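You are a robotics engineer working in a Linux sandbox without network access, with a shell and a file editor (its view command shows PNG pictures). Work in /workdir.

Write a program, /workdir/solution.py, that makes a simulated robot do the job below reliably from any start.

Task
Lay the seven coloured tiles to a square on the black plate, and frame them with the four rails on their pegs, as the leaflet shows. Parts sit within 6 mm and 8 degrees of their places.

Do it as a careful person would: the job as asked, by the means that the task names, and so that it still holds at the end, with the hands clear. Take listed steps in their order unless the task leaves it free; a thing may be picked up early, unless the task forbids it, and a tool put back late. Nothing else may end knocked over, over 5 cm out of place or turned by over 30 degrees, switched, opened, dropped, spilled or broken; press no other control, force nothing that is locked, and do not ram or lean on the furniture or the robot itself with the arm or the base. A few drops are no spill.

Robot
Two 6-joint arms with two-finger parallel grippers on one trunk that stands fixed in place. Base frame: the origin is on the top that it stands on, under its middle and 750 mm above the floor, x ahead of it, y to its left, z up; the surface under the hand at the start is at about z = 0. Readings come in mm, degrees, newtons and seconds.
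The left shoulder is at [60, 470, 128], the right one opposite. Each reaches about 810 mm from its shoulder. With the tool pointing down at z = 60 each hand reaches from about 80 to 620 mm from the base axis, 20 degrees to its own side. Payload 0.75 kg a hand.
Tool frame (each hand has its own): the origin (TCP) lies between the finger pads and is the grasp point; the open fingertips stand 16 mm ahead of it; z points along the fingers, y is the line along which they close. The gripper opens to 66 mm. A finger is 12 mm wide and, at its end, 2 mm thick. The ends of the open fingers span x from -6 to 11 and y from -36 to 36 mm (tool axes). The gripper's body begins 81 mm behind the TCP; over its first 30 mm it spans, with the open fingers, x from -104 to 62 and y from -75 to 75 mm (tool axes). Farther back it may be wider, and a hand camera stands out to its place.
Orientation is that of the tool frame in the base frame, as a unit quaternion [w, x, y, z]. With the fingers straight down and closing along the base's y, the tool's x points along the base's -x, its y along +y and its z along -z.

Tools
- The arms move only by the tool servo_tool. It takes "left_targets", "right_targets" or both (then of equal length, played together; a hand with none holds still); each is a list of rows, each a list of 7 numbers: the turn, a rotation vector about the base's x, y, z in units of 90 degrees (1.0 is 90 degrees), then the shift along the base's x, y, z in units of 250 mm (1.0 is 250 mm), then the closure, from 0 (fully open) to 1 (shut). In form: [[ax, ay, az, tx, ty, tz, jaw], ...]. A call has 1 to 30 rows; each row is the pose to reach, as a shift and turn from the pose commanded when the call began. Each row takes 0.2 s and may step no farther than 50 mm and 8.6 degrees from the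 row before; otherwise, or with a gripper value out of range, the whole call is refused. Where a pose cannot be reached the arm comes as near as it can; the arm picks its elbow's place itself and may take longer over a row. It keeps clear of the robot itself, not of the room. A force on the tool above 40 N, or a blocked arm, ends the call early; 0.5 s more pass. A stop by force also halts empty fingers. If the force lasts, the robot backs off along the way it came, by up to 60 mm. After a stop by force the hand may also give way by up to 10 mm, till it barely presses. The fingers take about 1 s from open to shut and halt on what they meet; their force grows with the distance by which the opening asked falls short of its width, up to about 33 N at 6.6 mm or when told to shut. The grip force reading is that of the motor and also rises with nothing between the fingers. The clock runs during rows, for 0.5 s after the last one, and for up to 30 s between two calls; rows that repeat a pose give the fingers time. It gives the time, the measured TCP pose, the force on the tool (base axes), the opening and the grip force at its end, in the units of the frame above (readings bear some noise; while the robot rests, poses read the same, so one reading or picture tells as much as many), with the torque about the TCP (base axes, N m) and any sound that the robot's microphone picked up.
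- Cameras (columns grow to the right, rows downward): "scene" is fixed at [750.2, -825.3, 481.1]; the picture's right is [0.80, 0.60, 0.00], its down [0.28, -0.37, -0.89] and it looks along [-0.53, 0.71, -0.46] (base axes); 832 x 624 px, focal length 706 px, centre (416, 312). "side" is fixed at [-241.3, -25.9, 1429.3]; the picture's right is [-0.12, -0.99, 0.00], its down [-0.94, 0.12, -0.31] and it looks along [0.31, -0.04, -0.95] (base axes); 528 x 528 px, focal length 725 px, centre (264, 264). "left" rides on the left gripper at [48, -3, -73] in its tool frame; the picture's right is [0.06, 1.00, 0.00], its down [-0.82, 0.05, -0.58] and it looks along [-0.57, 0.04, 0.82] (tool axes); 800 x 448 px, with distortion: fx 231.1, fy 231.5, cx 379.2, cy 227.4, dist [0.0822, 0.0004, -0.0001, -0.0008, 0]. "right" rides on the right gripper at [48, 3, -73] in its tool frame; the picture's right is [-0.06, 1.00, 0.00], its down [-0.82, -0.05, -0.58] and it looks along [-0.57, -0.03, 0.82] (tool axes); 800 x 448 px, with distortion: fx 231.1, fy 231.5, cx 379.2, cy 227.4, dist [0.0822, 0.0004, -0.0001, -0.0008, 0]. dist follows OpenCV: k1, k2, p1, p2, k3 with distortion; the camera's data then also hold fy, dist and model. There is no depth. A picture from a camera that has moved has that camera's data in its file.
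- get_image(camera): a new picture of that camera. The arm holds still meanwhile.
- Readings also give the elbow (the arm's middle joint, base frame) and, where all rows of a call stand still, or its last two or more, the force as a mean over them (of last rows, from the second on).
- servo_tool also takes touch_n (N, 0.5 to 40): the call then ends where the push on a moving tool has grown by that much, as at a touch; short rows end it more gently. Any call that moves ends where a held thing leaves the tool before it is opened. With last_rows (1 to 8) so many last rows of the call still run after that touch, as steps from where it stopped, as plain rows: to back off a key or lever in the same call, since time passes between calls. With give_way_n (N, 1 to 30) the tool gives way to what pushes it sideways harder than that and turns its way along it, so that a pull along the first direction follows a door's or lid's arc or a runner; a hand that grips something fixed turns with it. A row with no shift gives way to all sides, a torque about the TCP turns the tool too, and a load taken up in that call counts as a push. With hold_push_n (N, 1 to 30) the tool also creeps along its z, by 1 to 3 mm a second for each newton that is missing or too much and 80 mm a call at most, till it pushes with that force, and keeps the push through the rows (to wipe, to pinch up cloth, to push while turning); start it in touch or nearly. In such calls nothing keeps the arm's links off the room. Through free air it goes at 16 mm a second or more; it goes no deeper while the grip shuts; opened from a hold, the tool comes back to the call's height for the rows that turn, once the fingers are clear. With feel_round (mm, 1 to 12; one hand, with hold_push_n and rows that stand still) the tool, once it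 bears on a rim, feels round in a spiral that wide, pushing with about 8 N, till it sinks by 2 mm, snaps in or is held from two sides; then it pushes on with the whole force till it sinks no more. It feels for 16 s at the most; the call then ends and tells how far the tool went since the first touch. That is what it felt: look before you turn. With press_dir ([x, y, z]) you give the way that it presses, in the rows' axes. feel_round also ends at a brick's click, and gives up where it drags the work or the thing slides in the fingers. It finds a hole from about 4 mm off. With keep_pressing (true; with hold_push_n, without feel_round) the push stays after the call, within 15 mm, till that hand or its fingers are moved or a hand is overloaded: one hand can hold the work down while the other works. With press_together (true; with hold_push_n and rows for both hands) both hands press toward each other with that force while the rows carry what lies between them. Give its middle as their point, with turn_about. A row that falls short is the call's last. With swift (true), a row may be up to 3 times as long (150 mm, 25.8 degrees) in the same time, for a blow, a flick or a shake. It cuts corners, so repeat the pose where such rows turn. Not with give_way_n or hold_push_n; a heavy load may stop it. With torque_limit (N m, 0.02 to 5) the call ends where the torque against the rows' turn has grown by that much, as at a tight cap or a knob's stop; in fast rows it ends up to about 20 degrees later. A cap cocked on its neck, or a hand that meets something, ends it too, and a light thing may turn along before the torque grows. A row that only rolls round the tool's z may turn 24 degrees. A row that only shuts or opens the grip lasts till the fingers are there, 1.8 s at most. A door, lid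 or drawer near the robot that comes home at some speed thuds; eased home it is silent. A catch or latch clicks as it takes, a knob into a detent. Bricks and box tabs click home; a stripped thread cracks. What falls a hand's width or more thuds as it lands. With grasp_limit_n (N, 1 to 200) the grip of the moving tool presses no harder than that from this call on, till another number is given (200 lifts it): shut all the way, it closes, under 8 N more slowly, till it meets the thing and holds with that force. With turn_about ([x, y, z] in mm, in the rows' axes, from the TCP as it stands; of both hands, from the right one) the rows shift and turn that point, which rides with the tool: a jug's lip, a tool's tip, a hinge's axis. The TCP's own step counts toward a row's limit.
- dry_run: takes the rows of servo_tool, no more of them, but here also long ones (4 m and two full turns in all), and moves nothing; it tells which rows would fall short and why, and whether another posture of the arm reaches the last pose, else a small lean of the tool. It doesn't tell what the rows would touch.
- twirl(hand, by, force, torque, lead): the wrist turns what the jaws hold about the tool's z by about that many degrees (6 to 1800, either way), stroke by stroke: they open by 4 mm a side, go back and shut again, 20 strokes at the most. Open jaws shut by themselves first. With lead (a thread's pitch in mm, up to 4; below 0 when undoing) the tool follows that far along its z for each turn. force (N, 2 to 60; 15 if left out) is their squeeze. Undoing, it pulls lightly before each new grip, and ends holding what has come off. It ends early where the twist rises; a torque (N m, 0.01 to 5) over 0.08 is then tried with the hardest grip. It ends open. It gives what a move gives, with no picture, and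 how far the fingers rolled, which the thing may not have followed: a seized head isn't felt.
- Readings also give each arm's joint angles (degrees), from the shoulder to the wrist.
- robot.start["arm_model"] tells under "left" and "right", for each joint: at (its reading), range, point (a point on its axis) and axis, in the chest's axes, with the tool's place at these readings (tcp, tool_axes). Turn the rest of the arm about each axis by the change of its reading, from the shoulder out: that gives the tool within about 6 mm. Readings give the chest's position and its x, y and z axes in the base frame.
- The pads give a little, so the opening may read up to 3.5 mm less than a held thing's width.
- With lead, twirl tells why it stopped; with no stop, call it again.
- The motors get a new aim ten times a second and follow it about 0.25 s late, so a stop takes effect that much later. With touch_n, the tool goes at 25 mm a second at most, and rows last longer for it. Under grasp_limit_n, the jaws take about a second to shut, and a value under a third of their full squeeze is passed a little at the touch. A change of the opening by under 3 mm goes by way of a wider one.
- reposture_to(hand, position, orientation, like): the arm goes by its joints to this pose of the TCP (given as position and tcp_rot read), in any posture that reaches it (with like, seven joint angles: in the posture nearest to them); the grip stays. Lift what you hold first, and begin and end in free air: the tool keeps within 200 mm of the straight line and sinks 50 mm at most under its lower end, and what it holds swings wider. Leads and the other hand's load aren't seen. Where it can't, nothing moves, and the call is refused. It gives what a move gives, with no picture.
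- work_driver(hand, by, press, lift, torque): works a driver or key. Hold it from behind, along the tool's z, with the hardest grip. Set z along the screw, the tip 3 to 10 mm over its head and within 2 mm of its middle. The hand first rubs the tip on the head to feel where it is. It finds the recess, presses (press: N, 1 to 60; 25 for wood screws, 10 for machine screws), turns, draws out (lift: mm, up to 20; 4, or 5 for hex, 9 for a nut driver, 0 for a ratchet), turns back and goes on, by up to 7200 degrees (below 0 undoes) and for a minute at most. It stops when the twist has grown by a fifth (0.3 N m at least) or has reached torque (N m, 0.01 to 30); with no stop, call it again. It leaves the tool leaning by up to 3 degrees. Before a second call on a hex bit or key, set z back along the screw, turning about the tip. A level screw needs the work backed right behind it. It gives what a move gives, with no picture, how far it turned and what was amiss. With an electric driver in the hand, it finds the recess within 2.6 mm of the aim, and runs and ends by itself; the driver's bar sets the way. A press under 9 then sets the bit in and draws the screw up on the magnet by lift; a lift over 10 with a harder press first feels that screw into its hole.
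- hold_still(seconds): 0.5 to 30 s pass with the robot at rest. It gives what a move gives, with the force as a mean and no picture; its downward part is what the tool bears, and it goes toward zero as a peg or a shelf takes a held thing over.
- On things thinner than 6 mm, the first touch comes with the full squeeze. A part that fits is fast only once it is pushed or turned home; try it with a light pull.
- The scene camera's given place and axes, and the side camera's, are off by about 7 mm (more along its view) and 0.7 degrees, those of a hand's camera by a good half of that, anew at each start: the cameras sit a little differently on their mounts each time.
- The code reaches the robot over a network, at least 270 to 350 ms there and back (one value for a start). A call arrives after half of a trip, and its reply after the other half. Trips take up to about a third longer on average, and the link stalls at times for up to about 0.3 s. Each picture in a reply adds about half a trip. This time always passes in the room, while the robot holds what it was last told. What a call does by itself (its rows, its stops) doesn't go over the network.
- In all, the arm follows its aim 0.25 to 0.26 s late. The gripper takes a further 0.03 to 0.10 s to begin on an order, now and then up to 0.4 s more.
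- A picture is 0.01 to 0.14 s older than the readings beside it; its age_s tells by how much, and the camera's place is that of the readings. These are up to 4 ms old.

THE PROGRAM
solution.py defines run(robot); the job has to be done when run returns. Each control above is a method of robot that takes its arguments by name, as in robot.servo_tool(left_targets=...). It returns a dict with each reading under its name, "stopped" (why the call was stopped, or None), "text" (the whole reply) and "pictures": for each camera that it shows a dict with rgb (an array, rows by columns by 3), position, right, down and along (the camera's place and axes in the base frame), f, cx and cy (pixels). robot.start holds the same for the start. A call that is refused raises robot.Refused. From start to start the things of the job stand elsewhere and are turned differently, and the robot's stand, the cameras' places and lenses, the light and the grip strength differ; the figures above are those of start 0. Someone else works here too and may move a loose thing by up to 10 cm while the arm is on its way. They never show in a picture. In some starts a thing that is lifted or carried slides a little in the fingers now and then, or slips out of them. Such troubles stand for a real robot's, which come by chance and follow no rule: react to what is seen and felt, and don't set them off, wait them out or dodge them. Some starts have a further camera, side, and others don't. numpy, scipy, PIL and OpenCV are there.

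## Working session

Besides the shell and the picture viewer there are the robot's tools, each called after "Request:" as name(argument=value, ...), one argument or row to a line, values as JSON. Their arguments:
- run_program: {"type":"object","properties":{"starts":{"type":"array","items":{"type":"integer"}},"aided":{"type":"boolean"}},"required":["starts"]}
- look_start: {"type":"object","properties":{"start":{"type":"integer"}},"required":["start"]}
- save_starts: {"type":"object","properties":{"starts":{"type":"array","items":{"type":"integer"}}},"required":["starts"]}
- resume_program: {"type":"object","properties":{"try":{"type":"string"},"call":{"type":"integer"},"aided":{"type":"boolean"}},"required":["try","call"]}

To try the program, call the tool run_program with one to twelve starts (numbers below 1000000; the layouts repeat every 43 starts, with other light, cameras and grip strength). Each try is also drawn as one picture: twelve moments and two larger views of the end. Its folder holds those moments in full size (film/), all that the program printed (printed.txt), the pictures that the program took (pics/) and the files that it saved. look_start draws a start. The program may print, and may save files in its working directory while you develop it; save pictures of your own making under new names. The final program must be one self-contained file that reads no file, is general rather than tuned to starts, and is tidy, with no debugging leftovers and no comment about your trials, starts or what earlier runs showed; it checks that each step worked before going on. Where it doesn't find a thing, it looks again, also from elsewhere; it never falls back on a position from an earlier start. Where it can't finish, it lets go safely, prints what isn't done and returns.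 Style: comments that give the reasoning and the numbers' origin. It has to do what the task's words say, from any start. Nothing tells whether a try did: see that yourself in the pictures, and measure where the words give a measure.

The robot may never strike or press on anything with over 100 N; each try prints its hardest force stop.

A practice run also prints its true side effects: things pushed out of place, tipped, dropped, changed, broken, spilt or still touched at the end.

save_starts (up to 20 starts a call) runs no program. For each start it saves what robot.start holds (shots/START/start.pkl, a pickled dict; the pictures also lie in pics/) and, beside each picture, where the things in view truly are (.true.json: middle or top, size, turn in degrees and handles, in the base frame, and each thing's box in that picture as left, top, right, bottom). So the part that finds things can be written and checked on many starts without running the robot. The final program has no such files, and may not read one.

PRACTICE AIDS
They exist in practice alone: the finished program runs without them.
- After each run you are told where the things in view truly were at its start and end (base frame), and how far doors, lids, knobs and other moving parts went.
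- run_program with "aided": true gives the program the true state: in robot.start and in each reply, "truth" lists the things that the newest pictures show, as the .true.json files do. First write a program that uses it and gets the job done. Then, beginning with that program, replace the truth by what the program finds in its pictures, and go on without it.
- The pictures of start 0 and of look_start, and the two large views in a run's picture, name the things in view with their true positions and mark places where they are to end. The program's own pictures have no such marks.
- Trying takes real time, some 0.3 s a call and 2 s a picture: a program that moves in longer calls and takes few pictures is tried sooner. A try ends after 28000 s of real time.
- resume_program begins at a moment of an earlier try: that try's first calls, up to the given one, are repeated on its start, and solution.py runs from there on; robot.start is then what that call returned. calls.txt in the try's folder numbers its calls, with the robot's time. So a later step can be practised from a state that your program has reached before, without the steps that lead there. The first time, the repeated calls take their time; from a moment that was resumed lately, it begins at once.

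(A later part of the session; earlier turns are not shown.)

```bash
cd /workdir && cat src/p6_scene.py src/p7_reach.py
```

```text
# ----------------------------------------------------------------- the scene

LEAFLET_HALF, LEAFLET_LENGTH, LEAFLET_LEAN = 211.0, 300.0, 28 * DEG     # an A3 sheet on a stand
BOARD_TOP = 10.0


class Scene:
    """What lies where on the table, as far as the pictures have shown it."""

    def __init__(self):
        self.plate = Body(box(-1, 1, -1, 1) * PLATE_HALF, PLATE_TOP)
        self.anchor = None          # the plate's level pose, which each picture then refines
        self.pegs = [Body(ring(PEG_RADIUS + 0.2, 8), PEG_TOP) for _ in PEGS]
        self.board = Body(box(-95, 95, -100, 100), BOARD_TOP)
        ridge = LEAFLET_LENGTH * np.array([np.sin(LEAFLET_LEAN), np.cos(LEAFLET_LEAN)])
        self.leaflet = Body(np.array([(0, 0), (210, 0), ridge]), 2 * LEAFLET_HALF)      # lies on its side
        self.tiles = {name: Part(name) for name in TILES}
        self.rails = [Part("rail") for _ in range(4)]
        self.parts = [*self.tiles.values(), *self.rails]
        self.grid = Grid(-60, 680, -520, 520, 2.5)
        self.known = np.zeros(self.grid.shape, bool)      # cells that show the bare table or one of these things

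    def set_plate(self, T):
        for part in self.parts:
            if part.laid:
                part.T = T @ inv(self.plate.T) @ part.T
        self.plate.T = T
        for peg, place in zip(self.pegs, PEGS):
            peg.T = T @ flat(*place)

    def low_things(self, *but):
        return [b for b in (self.plate, self.board, *self.pegs, *self.parts) if b.T is not None and b not in but]

    def floor_at(self, point):
        """Height of the plate, board or table under a point."""
        return max([b.height for b in (self.plate, self.board)
                    if b.T is not None and outside(point, b.footprint) < 0], default=0.0)

    def find_leaflet(self, shots):
        """Slide the sheet's outline about behind the plate until white paper ends just there."""
        papers = []
        for shot in shots:
            rgb = np.float32(shot.rgb / shot.arm.tint)
            top = rgb.max(axis=2)
            papers.append(ramp(np.ptp(rgb, axis=2) / (top + 1), 0.25, 0.15) * ramp(top, 110, 150))

        def border(inset):
            half = LEAFLET_HALF - inset
            face = [(0, y, inset) for y in np.linspace(-200, 200, 40)] + \
                [(0, y, z) for y in (-half, half) for z in np.linspace(10, 230, 30)]
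            return np.array(face) @ rot_y(LEAFLET_LEAN).T

        inner, outer = (np.vstack([border(sign * d) for d in (2, 5, 10)]) for sign in (1, -1))

        def contrast(x):
            total = 0
            for shot, paper in zip(shots, papers):
                a, b = (shot.project(apply(self.plate.T @ flat(*x), p)) for p in (inner, outer))
                both = shot.sees(a) & shot.sees(b)
                total += paper[tuple(np.int32(a[both] + 0.5).T[::-1])].sum()
                total -= paper[tuple(np.int32(b[both] + 0.5).T[::-1])].sum()
            return total

        x = np.array([PLATE_HALF + 70, 0.0, 0.0])
        for ranges in ((70, 200, 20 * DEG), (30, 100, 6 * DEG), (8, 12, 2 * DEG)):
            for step in np.diag(ranges):
                x = max((x + k * step for k in np.linspace(-1, 1, 41)), key=contrast)
        note("leaflet", x, float(contrast(x)))
        if contrast(x) > 100:
            self.leaflet.T = self.plate.T @ flat(*x) @ pose(rot_x(np.pi / 2), (0, LEAFLET_HALF, 0))

    def views(self, shots, grid, z):
        """Each picture as it falls on the plane at height z, with a weight for each cell."""
        points = np.dstack([grid.points, np.full(grid.shape, z)])
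        result = []
        for shot in shots:
            rgb, seen = grid.view(shot, z)
            eye = shot.camera[:3, 3]
            if self.leaflet.T is not None:
                seen &= ~self.leaflet.hides(eye, points)
            glare = ramp(rgb.min(axis=-1), 190, 235)
            result.append((shot, rgb, seen * (1.02 - glare) * ramp(norm(points - eye, axis=-1), 520, 200) ** 2))
        return result

    @staticmethod
    def evidence(views, name):
        """From -1 to 1 for each cell, whether it has the named colour; 0 where no picture tells."""
        votes = sum(weight * (2 * coloured(shot, rgb, name) - 1) for shot, rgb, weight in views)
        return votes / (sum(weight for _, _, weight in views) + 0.01)

    def survey(self, shots):
        """Find the board, the bare table and all parts that are still unknown."""
        low, high = self.views(shots, self.grid, 4), self.views(shots, self.grid, 16)
        self.known |= self.evidence(low, "table") > 0.2
        if self.board.T is None:
            middle = self.views(shots, self.grid, BOARD_TOP)
            evidence = np.maximum(self.evidence(middle, "board"), -0.5 - 0.5 * self.evidence(middle, "table"))
            evidence[self.grid.mask(self.plate.footprint)] = -1
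            score, x, y, yaw = self.grid.match(evidence, self.board.outline, 10, np.arange(-90, 90, 2) * DEG)
            note("board", float(score), x, y, yaw / DEG)
            self.board.T = flat(x, y, yaw) if score > 0.3 else None
        for part in self.parts * 2:         # twice, since a part that lies on another helps to explain it
            if part.T is None:
                self.spot(part, high if part.is_rail else low, self.grid)
        for body in self.low_things():
            self.known |= cv2.dilate(np.uint8(self.grid.mask(body.footprint)), np.ones((11, 11), np.uint8)) > 0

    def spot(self, part, views, grid):
        """Match the part's shape to its colour's patches, and keep the first whose outline fits."""
        evidence = self.evidence(views, part.name)
        for other in self.parts:
            if other is not part and other.T is not None:
                evidence[grid.mask(other.footprint)] = -1 if other.name == part.name else 0
        yaws = np.arange(0, 360 / part.folds, 3 if part.is_rail else 8) * DEG
        for attempt in range(3):
            score, x, y, yaw = grid.match(evidence, part.outline, 6, yaws)
            if score < 0.2:
                break
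            guess = flat(x, y, yaw, self.floor_at(np.array([x, y])))
            if not attempt:
                part.hint = guess[:3, 3]
            shots = sorted((shot for shot, _, _ in views),
                           key=lambda shot: -np.mean(shot.sees(shot.project(apply(guess, part.corners))))
                           / norm(shot.camera[:3, 3] - guess[:3, 3]) ** 2)[:3]
            if self.measure(part, shots, guess, (9, 6, 4, 2, 2)):
                note("spot", part.name, float(score), part.middle, tilt_of(part.T) / DEG)
                return True
            evidence[grid.mask(hull(apply(guess, part.corners)))] = -1
        return False

    def props(self, part, T):
        """Whether the part, at T, rests on the edge of something or on another part."""
        footprint, middle = hull(apply(T, part.corners)), apply(T, (0, 0, part.height / 2))
        for body in self.low_things(part, *self.pegs):
            if gap_between(footprint, body.footprint) < -1.5:
                if body not in self.parts:
                    if outside(middle, body.footprint) > -3:
                        return True
                elif body.middle[2] < middle[2] or body.laid > part.laid:
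                    return True
        return False

    def measure(self, part, shots, guess, reaches, least=0.5):
        """Fit a part that lies somewhere, and keep its pose if the pictures bear it out."""
        floor = self.floor_at(guess[:2, 3])
        rolls = (0, 35, -35, 90) if part.is_rail else (0,)
        starts = [part.resting(guess, floor, roll * DEG) for roll in rolls] + [guess] * bool(tilt_of(guess) > DEG)
        loose = spread(5, 5, 6, 6) if part.is_rail else spread(5, 3, 3, 6)
        fits = [fit_part(shots, part, start, loose, reaches, self.parts) for start in starts]
        # A part slants only where something props it up ...
        rated = [(fit[1] - (0.06 if self.props(part, fit[0]) else 0.3) - 0.12 * ramp(tilt_of(fit[0]) / DEG, 12, 30), fit)
                 for fit in fits]
        # ... else it lies level on a floor of known height, which settles three of the six unknowns.
        for T in (starts[0], max(fits, key=lambda fit: fit[1])[0]):
            on_side = tilt_of(T) > 60 * DEG
            T = part.resting(T, self.floor_at(T[:2, 3]), np.pi / 2 * on_side)
            doubt = np.diag([4, 0.7, 4, 0.004, 0.05, 0.004]) ** 2 if on_side else spread(4, 0.7, 0.2, 3)
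            fit = fit_part(shots, part, T, doubt, reaches, self.parts)
            rated.append((fit[1] - 0.3 * self.props(part, fit[0]) - 0.12 * on_side, fit))
        T, support, doubt = max(rated, key=lambda item: item[0])[1]
        note("  measure", part.name, T[:3, 3], yaw_of(T) / DEG, "tilt", tilt_of(T) / DEG, float(support), float(doubt), np.array([r[0] for r in rated]))
        if support > least and doubt < 4:
            part.T = T if T[2, 2] > 0 else part.rolled(T, np.pi)
            return True
        return False

    def lying_on(self, part):
        """The parts that overlap this one from above."""
        return [other for other in self.parts if other is not part and other.T is not None
                and other.middle[2] > part.middle[2] + 1 and gap_between(part.footprint, other.footprint) < -1.5]

    def refit_plate(self, shot):
        """Follow the plate, which is loose and also seems to shift a little with the arm's posture.

        Returns whether the picture shows it where it is now taken to be.
        """
        T, _, good, wanted = near = fit_plate(shot, self.anchor, spread(0.8, 0.6, 0.15, 0.25), (4, 2), self.parts)
        if good < 0.9 * wanted or norm(T[:2, 3] - self.anchor[:2, 3]) > 1.2:
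            wide = fit_plate(shot, self.anchor, spread(4, 0.6, 0.15, 1.5), (12, 8, 4, 2), self.parts)
            if firmness(wide) > firmness(near):
                T, _, good, wanted = wide
                self.anchor = flat(*T[:2, 3], yaw_of(T))
        note("  plate", self.anchor[:2, 3], twist_of(inv(self.anchor) @ T) / [1, 1, 1, DEG, DEG, DEG], good, wanted)
        self.set_plate(T)
        return good >= 0.7 * wanted

    def free_places(self, part, yaw):
        """Poses in which the part would lie flat on the table or the board, with room for fingers."""
        points = self.grid.points[::5, ::5].reshape(-1, 2)
        outline = part.outline @ rot_z(yaw)[:2, :2].T
        rim = np.vstack([outline, (outline + np.roll(outline, 1, axis=0)) / 2])[:, None] + points
        room = cv2.distanceTransform(cv2.medianBlur(np.uint8(self.known), 5), cv2.DIST_L2, 3) * self.grid.cell
        cells = np.int32((rim - self.grid.origin) / self.grid.cell).clip(0, np.array(self.grid.shape) - 1)
        floor = np.where(room[cells[..., 0], cells[..., 1]].min(axis=0) > 20, 0.0, np.nan)
        for body in self.low_things(part):
            inside = (outside(rim, body.footprint).max(axis=0) < -6) & (body is self.board)
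            floor[(gap_between(outline, body.footprint, points) < 14) & ~inside] = np.nan
            floor[inside] += body.height
        return [flat(x, y, yaw, z) for (x, y), z in zip(points, floor) if z >= 0]


# ------------------------------------------------------- room for the hand

TRAVEL_HEIGHT = 62.0        # of the fingertips: over every part and switch, yet a short fall for a part that slips
POLE = Body(ring(36, 8), 1500, np.eye(4))


def rim_points(x0, x1, half, z):
    corners = box(x0, x1, -half, half)
    k = np.arange(0, 1, 0.1)[:, None, None]
    return at_height((corners + k * (np.roll(corners, -1, axis=0) - corners)).reshape(-1, 2), z)


# The open fingers, and the gripper's body as the task gives it, in the hand frame.
HAND_HULL = np.vstack([rim_points(-5, 5, 35, 0), rim_points(-25, 15, 58, -50), rim_points(-104, 62, 75, -97),
                       rim_points(-104, 62, 75, -127), rim_points(-115, 62, 75, -170), rim_points(-45, 45, 45, -230)])
HAND_WAIST = rim_points(-45, 45, 75, -110)       # what of it first meets the arm's own foot


def finger_room(T, gaps, bodies, shifts=np.zeros(2), sides=(-1, 1)):
    """Least distance of the fingers from low things, while the opening is anywhere between the two gaps."""
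    room = np.full(shifts.shape[:-1], 20.0)
    for side in sides:
        def section(h):
            outline = box(-TIP_HALF - 0.36 * h, TIP_HALF + 0.2 * h, gaps[0] / 2, gaps[1] / 2 + finger_thickness(h))
            return apply(T, at_height(outline * (1, side), -h))
        tip = section(0)
        for body in bodies:
            depth = body.top - tip[:, 2].min()
            if depth > -3 and norm(body.T[:2, 3] - T[:2, 3]) < 220:
                beside = gap_between(hull(np.vstack([tip, section(max(depth, 0))])), body.footprint, shifts)
                # Passing over a thing is as good as passing beside it, with a smaller margin.
                room = np.minimum(room, np.maximum(beside, -3 * depth if depth < 0 else -np.inf))
    return room


def finger_thickness(height):
    return 1.6 + 0.45 * height


class Grasp:
    """A way to hold a part, with the hand's pose in the part's frame once the fingers have closed.

    Before that it stands at approach, and each finger has play to spare. Only a fine grasp
    is used to lay a part in its place; the others serve to get it out of an awkward spot.
    """

    def __init__(self, hand, approach, width, play, cost, fine):
        self.hand, self.approach, self.width, self.cost, self.fine = hand, approach, width, cost, fine
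        self.opening = min(OPEN, width + 2 * play)

    def aligned(self, grip):
        """The nearest pose in the hand that flat pads allow: slid along them, or turned between them."""
        return twist(twist_of(grip @ self.hand) * (1, 0, 1, 0, 1, 0)) @ inv(self.hand)

    def doubt(self, slide, swing):
        """Covariance of the held part's pose, in its own axes, if it may have slid and swung so far."""
        R, p = self.hand[:3, :3], self.hand[:3, 3]
        change = np.block([[R, np.cross(p, R.T).T], [np.zeros((3, 3)), R]])
        return change @ np.diag([slide, 0.5, slide, 0.5 * DEG, swing * DEG, 0.6 * DEG]) ** 2 @ change.T


def grasps_of(part):
    """Across the longest side and through the centre of area: a triangle's tip meets the other pad."""
    lengths = norm(np.roll(part.outline, -1, axis=0) - part.outline, axis=1)
    across = normals(part.outline)[lengths > lengths.max() - 1][:max(1, part.folds // 2)]
    slides = {"rail": (0, 20, -20, 40, -40), "green": (0, 9, -9), "red": (0, 7, -7)}.get(part.name, (0,))
    height = 7.0 if part.is_rail else 1.8       # on a rail, the tips stay above the tiles beside it
    grasps = []
    for n, slide, pitch in product(np.vstack([across, -across]), slides, (0, 12, -12, 25, -25)):
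        extent = part.corners[:, :2] @ n
        along, width = np.array([n[1], -n[0]]), np.ptp(extent)
        middle = n * (extent.max() + extent.min()) / 2 + slide * along
        hand = hand_pose((*middle, height + TIP_HALF * abs(np.sin(pitch * DEG))),
                         np.arctan2(along[1], along[0]), pitch * DEG)
        cost, fine = abs(slide) / 20 + abs(pitch) / 8, part.is_rail or not pitch
        grasps += [Grasp(hand, hand, width, 5.5, cost, fine), Grasp(hand, hand, width, 2.2, cost + 1.5, fine)]
        for sign in (1, -1):
            # Off-centre, one finger first draws the part toward the other; askew, they turn it.
            shift = min(15, (OPEN - width) / 2 - 4)
            if shift > 5:
                grasps.append(Grasp(hand, hand @ flat(0, sign * shift), width, shift + 4, cost + 2, False))
            if part.is_rail:
                grasps.append(Grasp(hand, part.rolled(np.eye(4), sign * 20 * DEG) @ hand, width, 8, cost + 1, False))
                upright = part.rolled(np.eye(4), sign * np.pi / 2) @ raised(hand, 2)
                grasps.append(Grasp(upright, upright, RAIL_HEIGHT, 6, cost, False))
            else:
                askew = pose(rot_z(sign * 11 * DEG) @ hand[:3, :3], hand[:3, 3])
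                grasps.append(Grasp(hand, askew, width, 6.5, cost + 3 + 2 * (width > 60), False))
        if not part.is_rail:
            grasps.append(Grasp(raised(hand, 1.2), raised(hand, 1.2), width, 4, cost + 2, False))
    return grasps + pinches_of(part)


def pinches_of(part):
    """Across a sharp corner of a tile: its sides meet at 45 degrees, which the pads' friction holds."""
    grasps = []
    for corner, a, b in zip(part.outline, np.roll(part.outline, 1, axis=0), np.roll(part.outline, -1, axis=0)):
        inward, leg = unit(unit(a - corner) + unit(b - corner)), min(norm(a - corner), norm(b - corner))
        if inward @ unit(a - corner) > 0.9:
            for depth, flip, pitch in product((0.4 * leg, 0.65 * leg), (0, np.pi), (0, 25 * DEG, -25 * DEG)):
                hand = hand_pose((*corner + depth * inward, 2.2 + TIP_HALF * abs(np.sin(pitch))),
                                 np.arctan2(inward[1], inward[0]) + flip, pitch)
                width = 2 * (depth + TIP_HALF) * np.tan(22.5 * DEG)
                grasps.append(Grasp(hand, hand, width, 3.5, 4.5 + abs(pitch) / (8 * DEG), False))
    return grasps


class Planner:
    """Chooses poses and paths that the arms reach without meeting the leaflet, the trunk or themselves."""

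    def __init__(self, scene):
        self.scene = scene

    def clearance(self, arm, T, load=np.zeros((0, 3))):
        """Distance of the hand, its load and the forearm from the leaflet and the trunk."""
        wrist = apply(T, (0, 0, -WRIST_TO_TCP - TCP_TO_TIP))
        forearm = wrist + np.outer((50, 100, 150), unit(arm.shoulder - wrist))
        points = apply(T, np.vstack([HAND_HULL, load]))
        return min(min(body.beyond(points).max(axis=1).min(), body.beyond(forearm).max(axis=1).min() - 45)
                   for body in (POLE, self.scene.leaflet) if body.T is not None)

    def cost(self, arm, T):
        """How ill the pose suits the arm, with room to come down on it; infinite where it cannot."""
        if T[2, 2] > -0.69 or norm(T[:2, 3] - arm.shoulder[:2]) > 690 or not arm.reaches(raised(T, 55)):
            return np.inf
        q = arm.joints_for(T)
        spare = np.minimum(q - JOINT_LOW, JOINT_HIGH - q) / DEG
        clearance = self.clearance(arm, T)
        foot = norm(apply(T, HAND_WAIST)[:, :2] - arm.shoulder[:2], axis=1).min()
        if spare.min() < 4 or clearance < 5 or foot < 82 or apply(T, HAND_HULL[80:])[:, 2].min() < 28:
            return np.inf
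        return 3 * ramp(spare[2], 30, 5) + ramp(spare[5], 40, 4) + 4 * ramp(clearance, 35, 5) \
            + 5 * ramp(foot, 115, 85) + 5 * ramp(abs(T[2, 1]), 0.15, 0.7)

    def route(self, arm, A, B, load):
        """Corners of the shortest clear way from A to B, round the leaflet and the trunk."""
        def pulled(T, x):
            return moved(T, (x - T[0, 3], 0, 0))

        def between(x, turned):
            return pose(turned[:3, :3], (x, *(A[1:3, 3] + B[1:3, 3]) / 2))

        ways = [[B]]
        for x in (180, 240, 300, 360):
            ways += [[between(x, A), B], [between(x, B), B], [pulled(A, x), B], [pulled(B, x), B],
                     [pulled(A, x), pulled(B, x), B]]
        ways.sort(key=lambda way: sum(norm(a[:3, 3] - b[:3, 3]) + 20 for a, b in zip([A] + way, way)))

        def margin(T):
            foot = norm(T[:2, 3] - arm.shoulder[:2]) - 190
            return min(self.clearance(arm, T, load), foot) if arm.joints_for(T)[2] > JOINT_LOW[2] - 3 * DEG else -50

        wanted = min(30, margin(A), margin(B)) - 2
        worst = []
        for way in ways:
            worst.append(min(margin(T) for a, b in zip([A] + way, way) for T in arm.line(a, b, 20)))
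            if worst[-1] >= wanted:
                return way
        note("route", float(max(worst)), float(wanted))
        if max(worst) < min(wanted, 3) - 3:
            raise Trouble(f"no clear way for the {arm.name} hand")
        return ways[int(np.argmax(worst))]
```

```bash
cd /workdir && cat src/p8_hands.py src/p9_eyes.py
```

```text
# ------------------------------------------------------------ single actions

class Hands:
    """Looking, picking, setting down and sliding, with one arm at a time."""

    def __init__(self, robot):
        self.arms = [Arm(robot, "left"), Arm(robot, "right")]
        self.scene = Scene()
        self.planner = Planner(self.scene)
        self.grasps = {part: grasps_of(part) for part in self.scene.parts}
        self.active = None              # the arm that is out over the table
        self.held = None                # the part in its fingers ...
        self.grasp = None               # ... how it was taken ...
        self.grip = None                # ... and that part's pose in the hand frame
        self.plate_seen = True          # whether the last picture of the plate showed it in its place

    def park(self):
        arm, self.active = self.active, None
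        if arm:
            self.move(arm, hand_pose((270, 440 * arm.side, 210), -45 * DEG * arm.side))

    def travel(self, arm, T):
        if arm is not self.active:
            self.park()
            self.active = arm
        self.move(arm, T)

    def move(self, arm, T):
        load = apply(self.grip, self.held.corners) if self.held else np.zeros((0, 3))
        start, end = (raised(X, max(0, TRAVEL_HEIGHT - X[2, 3])) for X in (arm.hand, T))
        way = self.planner.route(arm, start, end, load)
        stopped = arm.go(*([start] if start[2, 3] > arm.hand[2, 3] + 15 else []), *way, step=40)
        note("move", arm.name, T[:3, 3], yaw_of(T @ DOWN) / DEG, len(way), "miss", arm.hand[:3, 3] - end[:3, 3], stopped)
        self.feel(arm)
        if norm(arm.hand[:3, 3] - end[:3, 3]) > 12 and not stopped:
            stopped = arm.go(end)
        if stopped or norm(arm.hand[:3, 3] - end[:3, 3]) > 25:
            raise Trouble(f"the {arm.name} hand did not get where it should: {stopped}")

    def allowed(self, arm, T):
        """Near its trunk or the arm's own foot, the robot has the last word on a pose."""
        if norm(T[:2, 3]) > 175 and norm(T[:2, 3] - arm.shoulder[:2]) > 230:
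            return True
        if arm is not self.active:
            self.park()
        start = hand_pose(arm.shoulder * (1, 1, 0) + (250, -200 * arm.side, 90), -40 * DEG * arm.side)
        way = [start] + arm.line(start, raised(T, 60), 150)[::-3][::-1]
        return arm.would_reach(way, [moved(T, d) for d in ((2, 2, 10), (-2, -2, 6), (2, -2, 2), (-2, 2, -1))])

    def overlook(self, point, height):
        """Pictures of a place from one side after another, the handiest first."""
        ways = []
        for arm, yaw, back in product([self.active] if self.held else self.arms,
                                      np.arange(0, 360, 30) * DEG, (15, 60, 105, 150)):
            T = hand_pose(point * (1, 1, 0) + rot_z(yaw) @ (-back, 0, height), yaw)
            ways.append((self.planner.cost(arm, raised(T, -20)) + back / 40 + 2 * (arm is not self.active)
                         + 4 * ramp(norm(T[:2, 3] - arm.shoulder[:2]), 290, 220)
                         + 4 * ramp(norm(T[:2, 3]), 200, 150), arm, yaw, T))
        taken = []
        for cost, arm, yaw, T in sorted(ways, key=lambda way: way[0]):
            if cost < 9 and all(abs(wrap(yaw - other)) > 80 * DEG for other in taken):
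                taken.append(yaw)
                self.travel(arm, T)
                yield self.look(arm)

    def look(self, arm):
        """A picture, from which the held part, the plate and the parts on it are measured anew."""
        shot, scene = arm.look(), self.scene
        self.feel(arm)
        if self.held:
            # The part may have slid in the fingers: a second, wider search shows that.
            part, prior = self.held, shot.hand @ self.grasp.aligned(self.grip)
            fits = [fit_part([shot], part, prior, self.grasp.doubt(slide, swing), reaches, lifted=True)
                    for slide, swing, reaches in ((1.5, 0.7, (6, 4, 2, 2)), (6, 10, (20, 14, 8, 4, 2, 2)))]
            T, support, _ = fits[1] if fits[1][1] > fits[0][1] + 0.1 else fits[0]
            note("  held", part.name, twist_of(self.grasp.hand @ inv(shot.hand) @ T) / [1, 1, 1, DEG, DEG, DEG], float(fits[0][1]), float(fits[1][1]), "gap", arm.gap)
            if support > 0.4:
                self.grip = inv(shot.hand) @ T
            part.T = shot.hand @ self.grip
        if norm(shot.hand[:2, 3] - scene.anchor[:2, 3]) < 130:
            self.plate_seen = scene.refit_plate(shot)
            for part in scene.parts:
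                if part.laid:
                    self.follow_up(shot, part)
        return shot

    def feel(self, arm):
        """Check that the held part is still between the fingers."""
        if self.held and arm.gap < self.grasp.width - 6:
            part, self.held, self.grasp = self.held, None, None
            part.lose(arm.hand[:3, 3])
            raise Trouble(f"{part} slipped out of the fingers")

    def follow_up(self, shot, part):
        """Update a part that lies on the plate; what the picture does not show stays as it was."""
        T = self.place_of(part)
        guess = self.scene.plate.T @ flat(*T[:2, 3], yaw_of(T), PLATE_TOP)
        fit, support, _ = fit_part([shot], part, guess, spread(1.5, 0.4, 0.3, 1.5), (6, 3, 2), self.scene.parts)
        if support > 0.6 and tilt_of(T) < 2.5 * DEG:
            part.T = fit
        note("  laid", part.name, self.offset(part), float(support))

    def place_of(self, part):
        return inv(self.scene.plate.T) @ part.T

    def offset(self, part):
        """The part's distance from its place: away, to the left, up (mm) and turned (degrees)."""
        T = self.place_of(part)
        return np.r_[T[:3, 3] - part.home[:3, 3], wrap(yaw_of(T) - yaw_of(part.home), 2 * np.pi / part.folds) / DEG]

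    def hover(self, arm, T):
        """Bring the hand over a pose on the plate, and look; someone may have moved the plate meanwhile."""
        scene = self.scene
        place = inv(scene.plate.T) @ T
        self.travel(arm, raised(T, 45))
        self.look(arm)
        if not self.plate_seen:
            self.find_plate()
            self.travel(arm, raised(scene.plate.T @ place, 45))
            self.look(arm)

    def find_plate(self):
        scene, shots = self.scene, []
        for shot in self.overlook(scene.anchor[:3, 3], 170):
            shots.append(shot)
            T, _, good, wanted = catch_plate(shot, spot_plate(shots)[0], spread(8, 0.6, 0.15, 3), (14, 8, 5, 3, 2))
            note("find plate", T[:2, 3], yaw_of(T) / DEG, good, wanted)
            if good > max(40, 0.6 * wanted):
                scene.anchor = flat(*T[:2, 3], yaw_of(T))
                scene.set_plate(T)
                return

    def rehearse(self, arm, T, height, slant=np.zeros(3)):
        """Practise the descent in the air above T until the arm ends where it is asked to."""
        for trust in (0.9, 0.6, 0.5):
            miss = arm.land(raised(T, height), trust, slant)
            note("  rehearse", miss)
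            if norm(miss) < (1.2 if trust > 0.8 else 1.8):
                break

    def descend(self, arm, T, beside, above):
        """Land on T within these tolerances; the fingers may end on something, which shows as height."""
        for _ in range(4):
            self.rehearse(arm, T, 16)
            miss = arm.land(T, 0.0)
            note("  land", miss, "force", arm.force)
            if norm(miss[:2]) < beside and miss[2] < above:
                return
        raise Trouble(f"the {arm.name} hand does not come down where it should")

    def room_for(self, part, grasp, but=()):
        """How much room the open fingers have beside other things and above the table."""
        T = part.T @ grasp.approach
        tips = apply(T, at_height(box(-TIP_HALF, TIP_HALF, -grasp.opening / 2, grasp.opening / 2), 0))
        return min(finger_room(T, (grasp.width, grasp.opening), self.scene.low_things(part, *but)),
                   3 * tips[:, 2].min() + 3)

    def pick(self, arm, part, grasp):
        self.grasp = grasp
        room = self.room_for(part, grasp)
        arm.aim_gap(OPEN)
        self.travel(arm, raised(part.T @ grasp.approach, 55))
        shots = [self.look(arm)]
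        self.confirm(part, shots)
        self.review(shots[0], part.middle, 60, but=part)
        if self.planner.cost(arm, part.T @ grasp.approach) == np.inf or self.room_for(part, grasp) < min(room - 1, 0.5):
            raise Trouble(f"seen from close by, {part} needs another grasp")
        arm.aim_gap(grasp.opening)
        arm.land(raised(part.T @ grasp.approach, 22), 1.0)
        self.confirm(part, shots[:int(tilt_of(part.T) > 2 * DEG)] + [self.look(arm)])
        self.descend(arm, part.T @ grasp.approach, np.clip((grasp.opening - grasp.width) / 2 - 0.4, 1.3, 2.5), 1.8)
        grip = inv(arm.hand @ inv(grasp.approach) @ grasp.hand) @ part.T
        arm.relax()
        arm.set_gap(0)
        note("  closed", arm.gap, float(grasp.width))
        if not -5 < arm.gap - grasp.width < (2 if grasp.fine else 5):
            arm.set_gap(grasp.opening)
            raise Trouble(f"the fingers did not close on {part}")
        self.held, self.grip, part.laid = part, grasp.aligned(grip), False
        arm.rise(45)
        self.look(arm)

    def review(self, shot, point, radius, but=None):
        """Measure the loose parts round a point again, as far as this picture shows them well."""
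        for part in self.scene.parts:
            if part.T is not None and part is not but and not part.laid and outside(point, part.footprint) < radius:
                self.scene.measure(part, [shot], part.T, (9, 6, 4, 2, 2), least=0.7)

    def confirm(self, part, shots):
        """Measure a part from close by, just before it is taken."""
        if not self.scene.measure(part, shots, part.T, (14, 8, 4, 2, 2)):
            part.lose()
            self.grasp = None
            raise Trouble(f"{part} is no longer where it was")

    def release(self, arm, play):
        """Open by so much on each side, and go up with the fingers still that close."""
        arm.relax()
        note("  release", float(play), "tips", (inv(self.scene.plate.T) @ arm.hand)[:3, 3])
        arm.set_gap(min(OPEN, arm.gap + 1.3 + 2 * play))
        note("  released", arm.gap, "tips", (inv(self.scene.plate.T) @ arm.hand)[:3, 3])
        part, self.held, self.grasp = self.held, None, None
        part.T = arm.hand @ self.grip
        arm.rise(45)
        arm.aim_gap(OPEN)

    def set_down(self, arm, T):
        """Leave the held part at a free place."""
        part = self.held
        self.travel(arm, raised(T @ inv(self.grip), 45))
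        self.look(arm)
        hand = T @ inv(self.grip)
        arm.land(raised(hand, 16), 1.0)
        miss = arm.land(raised(hand, 0.5), 0.0)
        note("  set down", miss)
        self.feel(arm)
        self.release(arm, 5)
        part.T = part.resting(part.T, self.scene.floor_at(T[:2, 3]), 0)

    def push(self, arm, tip, stroke):
        """Set the shut fingers down and open them, so that one of them pushes a tile along.

        The jaws move far more exactly than the arm does. stroke(hand) gives the opening that brings
        the finger to its goal from where the hand has really come to rest; poses are in the plate frame.
        """
        plate = self.scene.plate
        arm.aim_gap(0)
        self.hover(arm, plate.T @ tip)
        arm.land(raised(plate.T @ tip, 20), 1.0)
        self.descend(arm, plate.T @ tip, 2.0, 1.3)
        arm.relax()
        hand = inv(plate.T) @ arm.hand
        arm.set_gap(stroke(hand))
        note("  pushed", float(stroke(hand)), arm.gap, "height", hand[2, 3] - PLATE_TOP, "gave", (inv(plate.T) @ arm.hand - hand)[:3, 3], "force", arm.force)
        arm.set_gap(0)
        arm.rise(45)
        arm.aim_gap(OPEN)


# ------------------------------------------------------- looking and finding

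def view_pose(target, yaw, pitch, roll, distance):
    """A hand pose that has the target in the clear part of the picture, above the fingers."""
    T = hand_pose((0, 0, 0), yaw, pitch, roll)
    return moved(T, target - apply(T, (45.0, 0, -94) + distance * np.array([-0.17, 0, 0.985])))


class Eyes(Hands):
    """Getting to know the table at the start, finding parts again, and checking those that are laid."""

    def get_to_know(self):
        """Look over the table with both hands, and calibrate them on their fingers and the plate."""
        scene, shots = self.scene, []
        for arm in self.arms:
            self.active = arm
            self.park()
        for arm in self.arms:
            own = self.sweep(arm)
            self.travel(arm, hand_pose((200, 260 * arm.side, 160), -90 * DEG * arm.side, -20 * DEG))
            arm.set_gap(16)
            arm.mount = find_mount(own + [arm.look()], arm.mount)
            arm.tint = np.median([shot.table / shot.table[1] for shot in own], axis=0) * TABLE_COLOUR[1] / TABLE_COLOUR
            arm.aim_gap(OPEN)
            shots += own
        for shot in shots:
            shot.update()
        plate, _ = spot_plate([shot for shot in shots if abs(shot.hand[1, 3]) < 300])
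        views = []
        for arm in self.arms[::-1]:
            plate = self.calibrate_arm(arm, plate, views)
        shots += [shot for shot, _, _ in views]
        for shot in shots:
            shot.update()
        scene.anchor = plate
        scene.set_plate(plate)
        scene.find_leaflet(shots)
        scene.survey(shots)
        for arm in self.arms[::-1]:
            self.touch_plate(arm)
        keep(self)

    def touch_plate(self, arm):
        """The pictures leave the fingers' length open by a millimetre or two: a touch on the plate tells it."""
        scene = self.scene
        spots = [scene.plate.T @ hand_pose((x, y, PLATE_TOP), yaw * DEG)
                 for x, y, yaw in product((-70, -30, 10), (-75, -30, 10, 50), range(0, 360, 45))]
        spots = [T for T in spots if finger_room(T, (0, 0), scene.low_things(scene.plate, scene.board)) > 10]
        # From there the camera should look across the plate, as it will at work.
        spot = min(spots, key=lambda T: self.planner.cost(arm, T) + norm(apply(T, (-30, 0, 0)) - scene.plate.middle) / 30)
        place = inv(scene.plate.T) @ spot
        arm.aim_gap(0)
        self.hover(arm, spot)
        spot = scene.plate.T @ place
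        for height in (20, 6):
            arm.land(raised(spot, height), 0.9)
        arm.go(raised(spot, -3.5), step=1.5, trust=0.0)         # presses with about 10 N
        length = arm.hand[2, 3] - spot[2, 3]
        note("touch", arm.name, place[:2, 3], yaw_of(place @ DOWN) / DEG, float(length), arm.force)
        arm.rise(45)
        arm.aim_gap(OPEN)
        if -2 < length < 3.5:
            arm.lengthen(length)

    def sweep(self, arm):
        """Pictures of this arm's half of the table, from well above all that stands on it."""
        shots = []
        arm.aim_gap(OPEN)
        for y, pitch in ((480, 0), (360, 0), (240, 0), (120, 0), (100, 24)):
            self.travel(arm, hand_pose((290, y * arm.side, 205 - 1.2 * pitch), -90 * DEG * arm.side, pitch * DEG))
            shots.append(arm.look())
        return shots

    def calibrate_arm(self, arm, plate, views):
        """Add this arm's views of the plate, from many sides, and refit its errors after each."""
        toward = unit((plate[:3, 3] - arm.shoulder) * (1, 1, 0))
        before, misses = len(views), np.zeros(1)
        for yaw, pitch, roll, distance in ((0, 15, 0, 290), (55, 10, 20, 260), (100, -10, 25, 230), (25, 10, 0, 190),
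                                           (-55, 10, -20, 260), (-100, -10, -25, 230)):
            T = view_pose(plate[:3, 3], arm.bearing(plate[:3, 3]) + yaw * DEG, pitch * DEG, roll * DEG, distance)
            places = (moved(T, -k * toward) for k in range(0, 200, 5))
            # The leaflet, not yet measured, stands behind the plate: the hand stays short of the plate's middle.
            T = next((T for T in places if self.planner.cost(arm, raised(T, -20)) < 7
                      and T[0, 3] < plate[0, 3] + 10), None)
            if T is None:
                continue
            self.travel(arm, T)
            shot = arm.look()
            rough = len(views) < before + 2
            guess, reaches = (spot_plate([shot])[0], (24, 14, 8, 5, 3, 2)) if rough else (plate, (10, 6, 3, 2))
            seen, information, good, _ = catch_plate(shot, guess, spread(15, 15, 5, 5), reaches)
            note(arm.name, yaw, "n", good, twist_of(inv(plate) @ seen) / [1, 1, 1, DEG, DEG, DEG])
            if good > 50:
                views.append((shot, inv(shot.camera) @ seen, information))
                plate, misses = calibrate(self.arms, views, plate)
        while misses.max() > 4 and len(views) > before:         # sound views miss by about 1
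            del views[misses.argmax()]
            plate, misses = calibrate(self.arms, views, plate) if views else (plate, np.zeros(1))
        note("calibrated", arm.name, misses, arm.errors / np.r_[[DEG] * 6, [1] * 6, [DEG] * 3])
        if len(views) < before + 4:
            raise Trouble(f"the {arm.name} camera's views of the plate do not agree")
        return plate

    def search(self, part):
        """Look for a missing part round its last place, then over the whole table, then spot by spot."""
        scene = self.scene

        def look_at(point, height):
            if part.T is None and point is not None:
                shots = self.examine(point, height)
                if shots:
                    scene.spot(part, scene.views(shots, scene.grid, 16 if part.is_rail else 8), scene.grid)

        look_at(part.hint, 130)
        look_at(part.hint, 85)
        if part.T is None:
            scene.survey([shot for arm in self.arms for shot in self.sweep(arm)])
        look_at(part.hint, 85)
        for y, x in product(range(-390, 391, 130), (110, 240, 370, 500)):
            look_at(np.array([x, y, 0.0]), 110)
        if part.T is None:
            raise Trouble(f"{part} is nowhere to be seen")
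        part.laid = self.in_place(part)

    def examine(self, point, height):
        """Close pictures of a place from two sides; the loose parts there are measured anew."""
        shots = list(islice(self.overlook(point, height), 2))
        for shot in shots:
            self.review(shot, point, 120)
        return shots

    def lies_flat(self, part):
        return abs(self.offset(part)[2]) < 2.3 and tilt_of(self.place_of(part)) < 2.5 * DEG

    def in_place(self, part):
        """Whether a rail sits on its pegs, or a tile can be slid home; its edge may still ride on a neighbour."""
        if part.is_rail:
            part.home = min(RAIL_HOMES, key=lambda home: norm(home[:2, 3] - self.place_of(part)[:2, 3]))
        x, y, z, yaw = self.offset(part)
        if part.is_rail:
            return bool(np.hypot(x, y) < 3 and abs(yaw) < 3 and self.lies_flat(part))
        return bool(np.hypot(x, y) < 17 and abs(yaw) < 15 and abs(z) < 4 and tilt_of(part.T) < 12 * DEG)

    def inspect(self):
        """Measure the laid parts from two sides or more, which also shows if one rides on another."""
        scene, shots = self.scene, []
        unsure = laid = [part for part in scene.parts if part.laid]
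        for shot in self.overlook(scene.anchor[:3, 3], 105):
            if not self.plate_seen:
                self.find_plate()
                shots = []
                continue
            # Pictures from different postures agree best if each is referred to the plate that it shows.
            shot.camera = scene.anchor @ inv(scene.plate.T) @ shot.camera
            scene.set_plate(scene.anchor)
            shots.append(shot)
            if len(shots) > 1:
                unsure = [part for part in unsure if not scene.measure(part, shots, part.T, (9, 6, 4, 2, 2), 0.6)]
                if not unsure:
                    break
        for part in laid:
            note("  inspected", part.name, self.offset(part), tilt_of(part.T) / DEG, part in unsure)
            part.laid = self.in_place(part)
            if part in unsure and not covers(shots, part, scene.parts):
                part.lose()
        if not all(part.laid for part in laid):
            raise Trouble(" and ".join(str(part) for part in laid if not part.laid) + " left the proper place")
```

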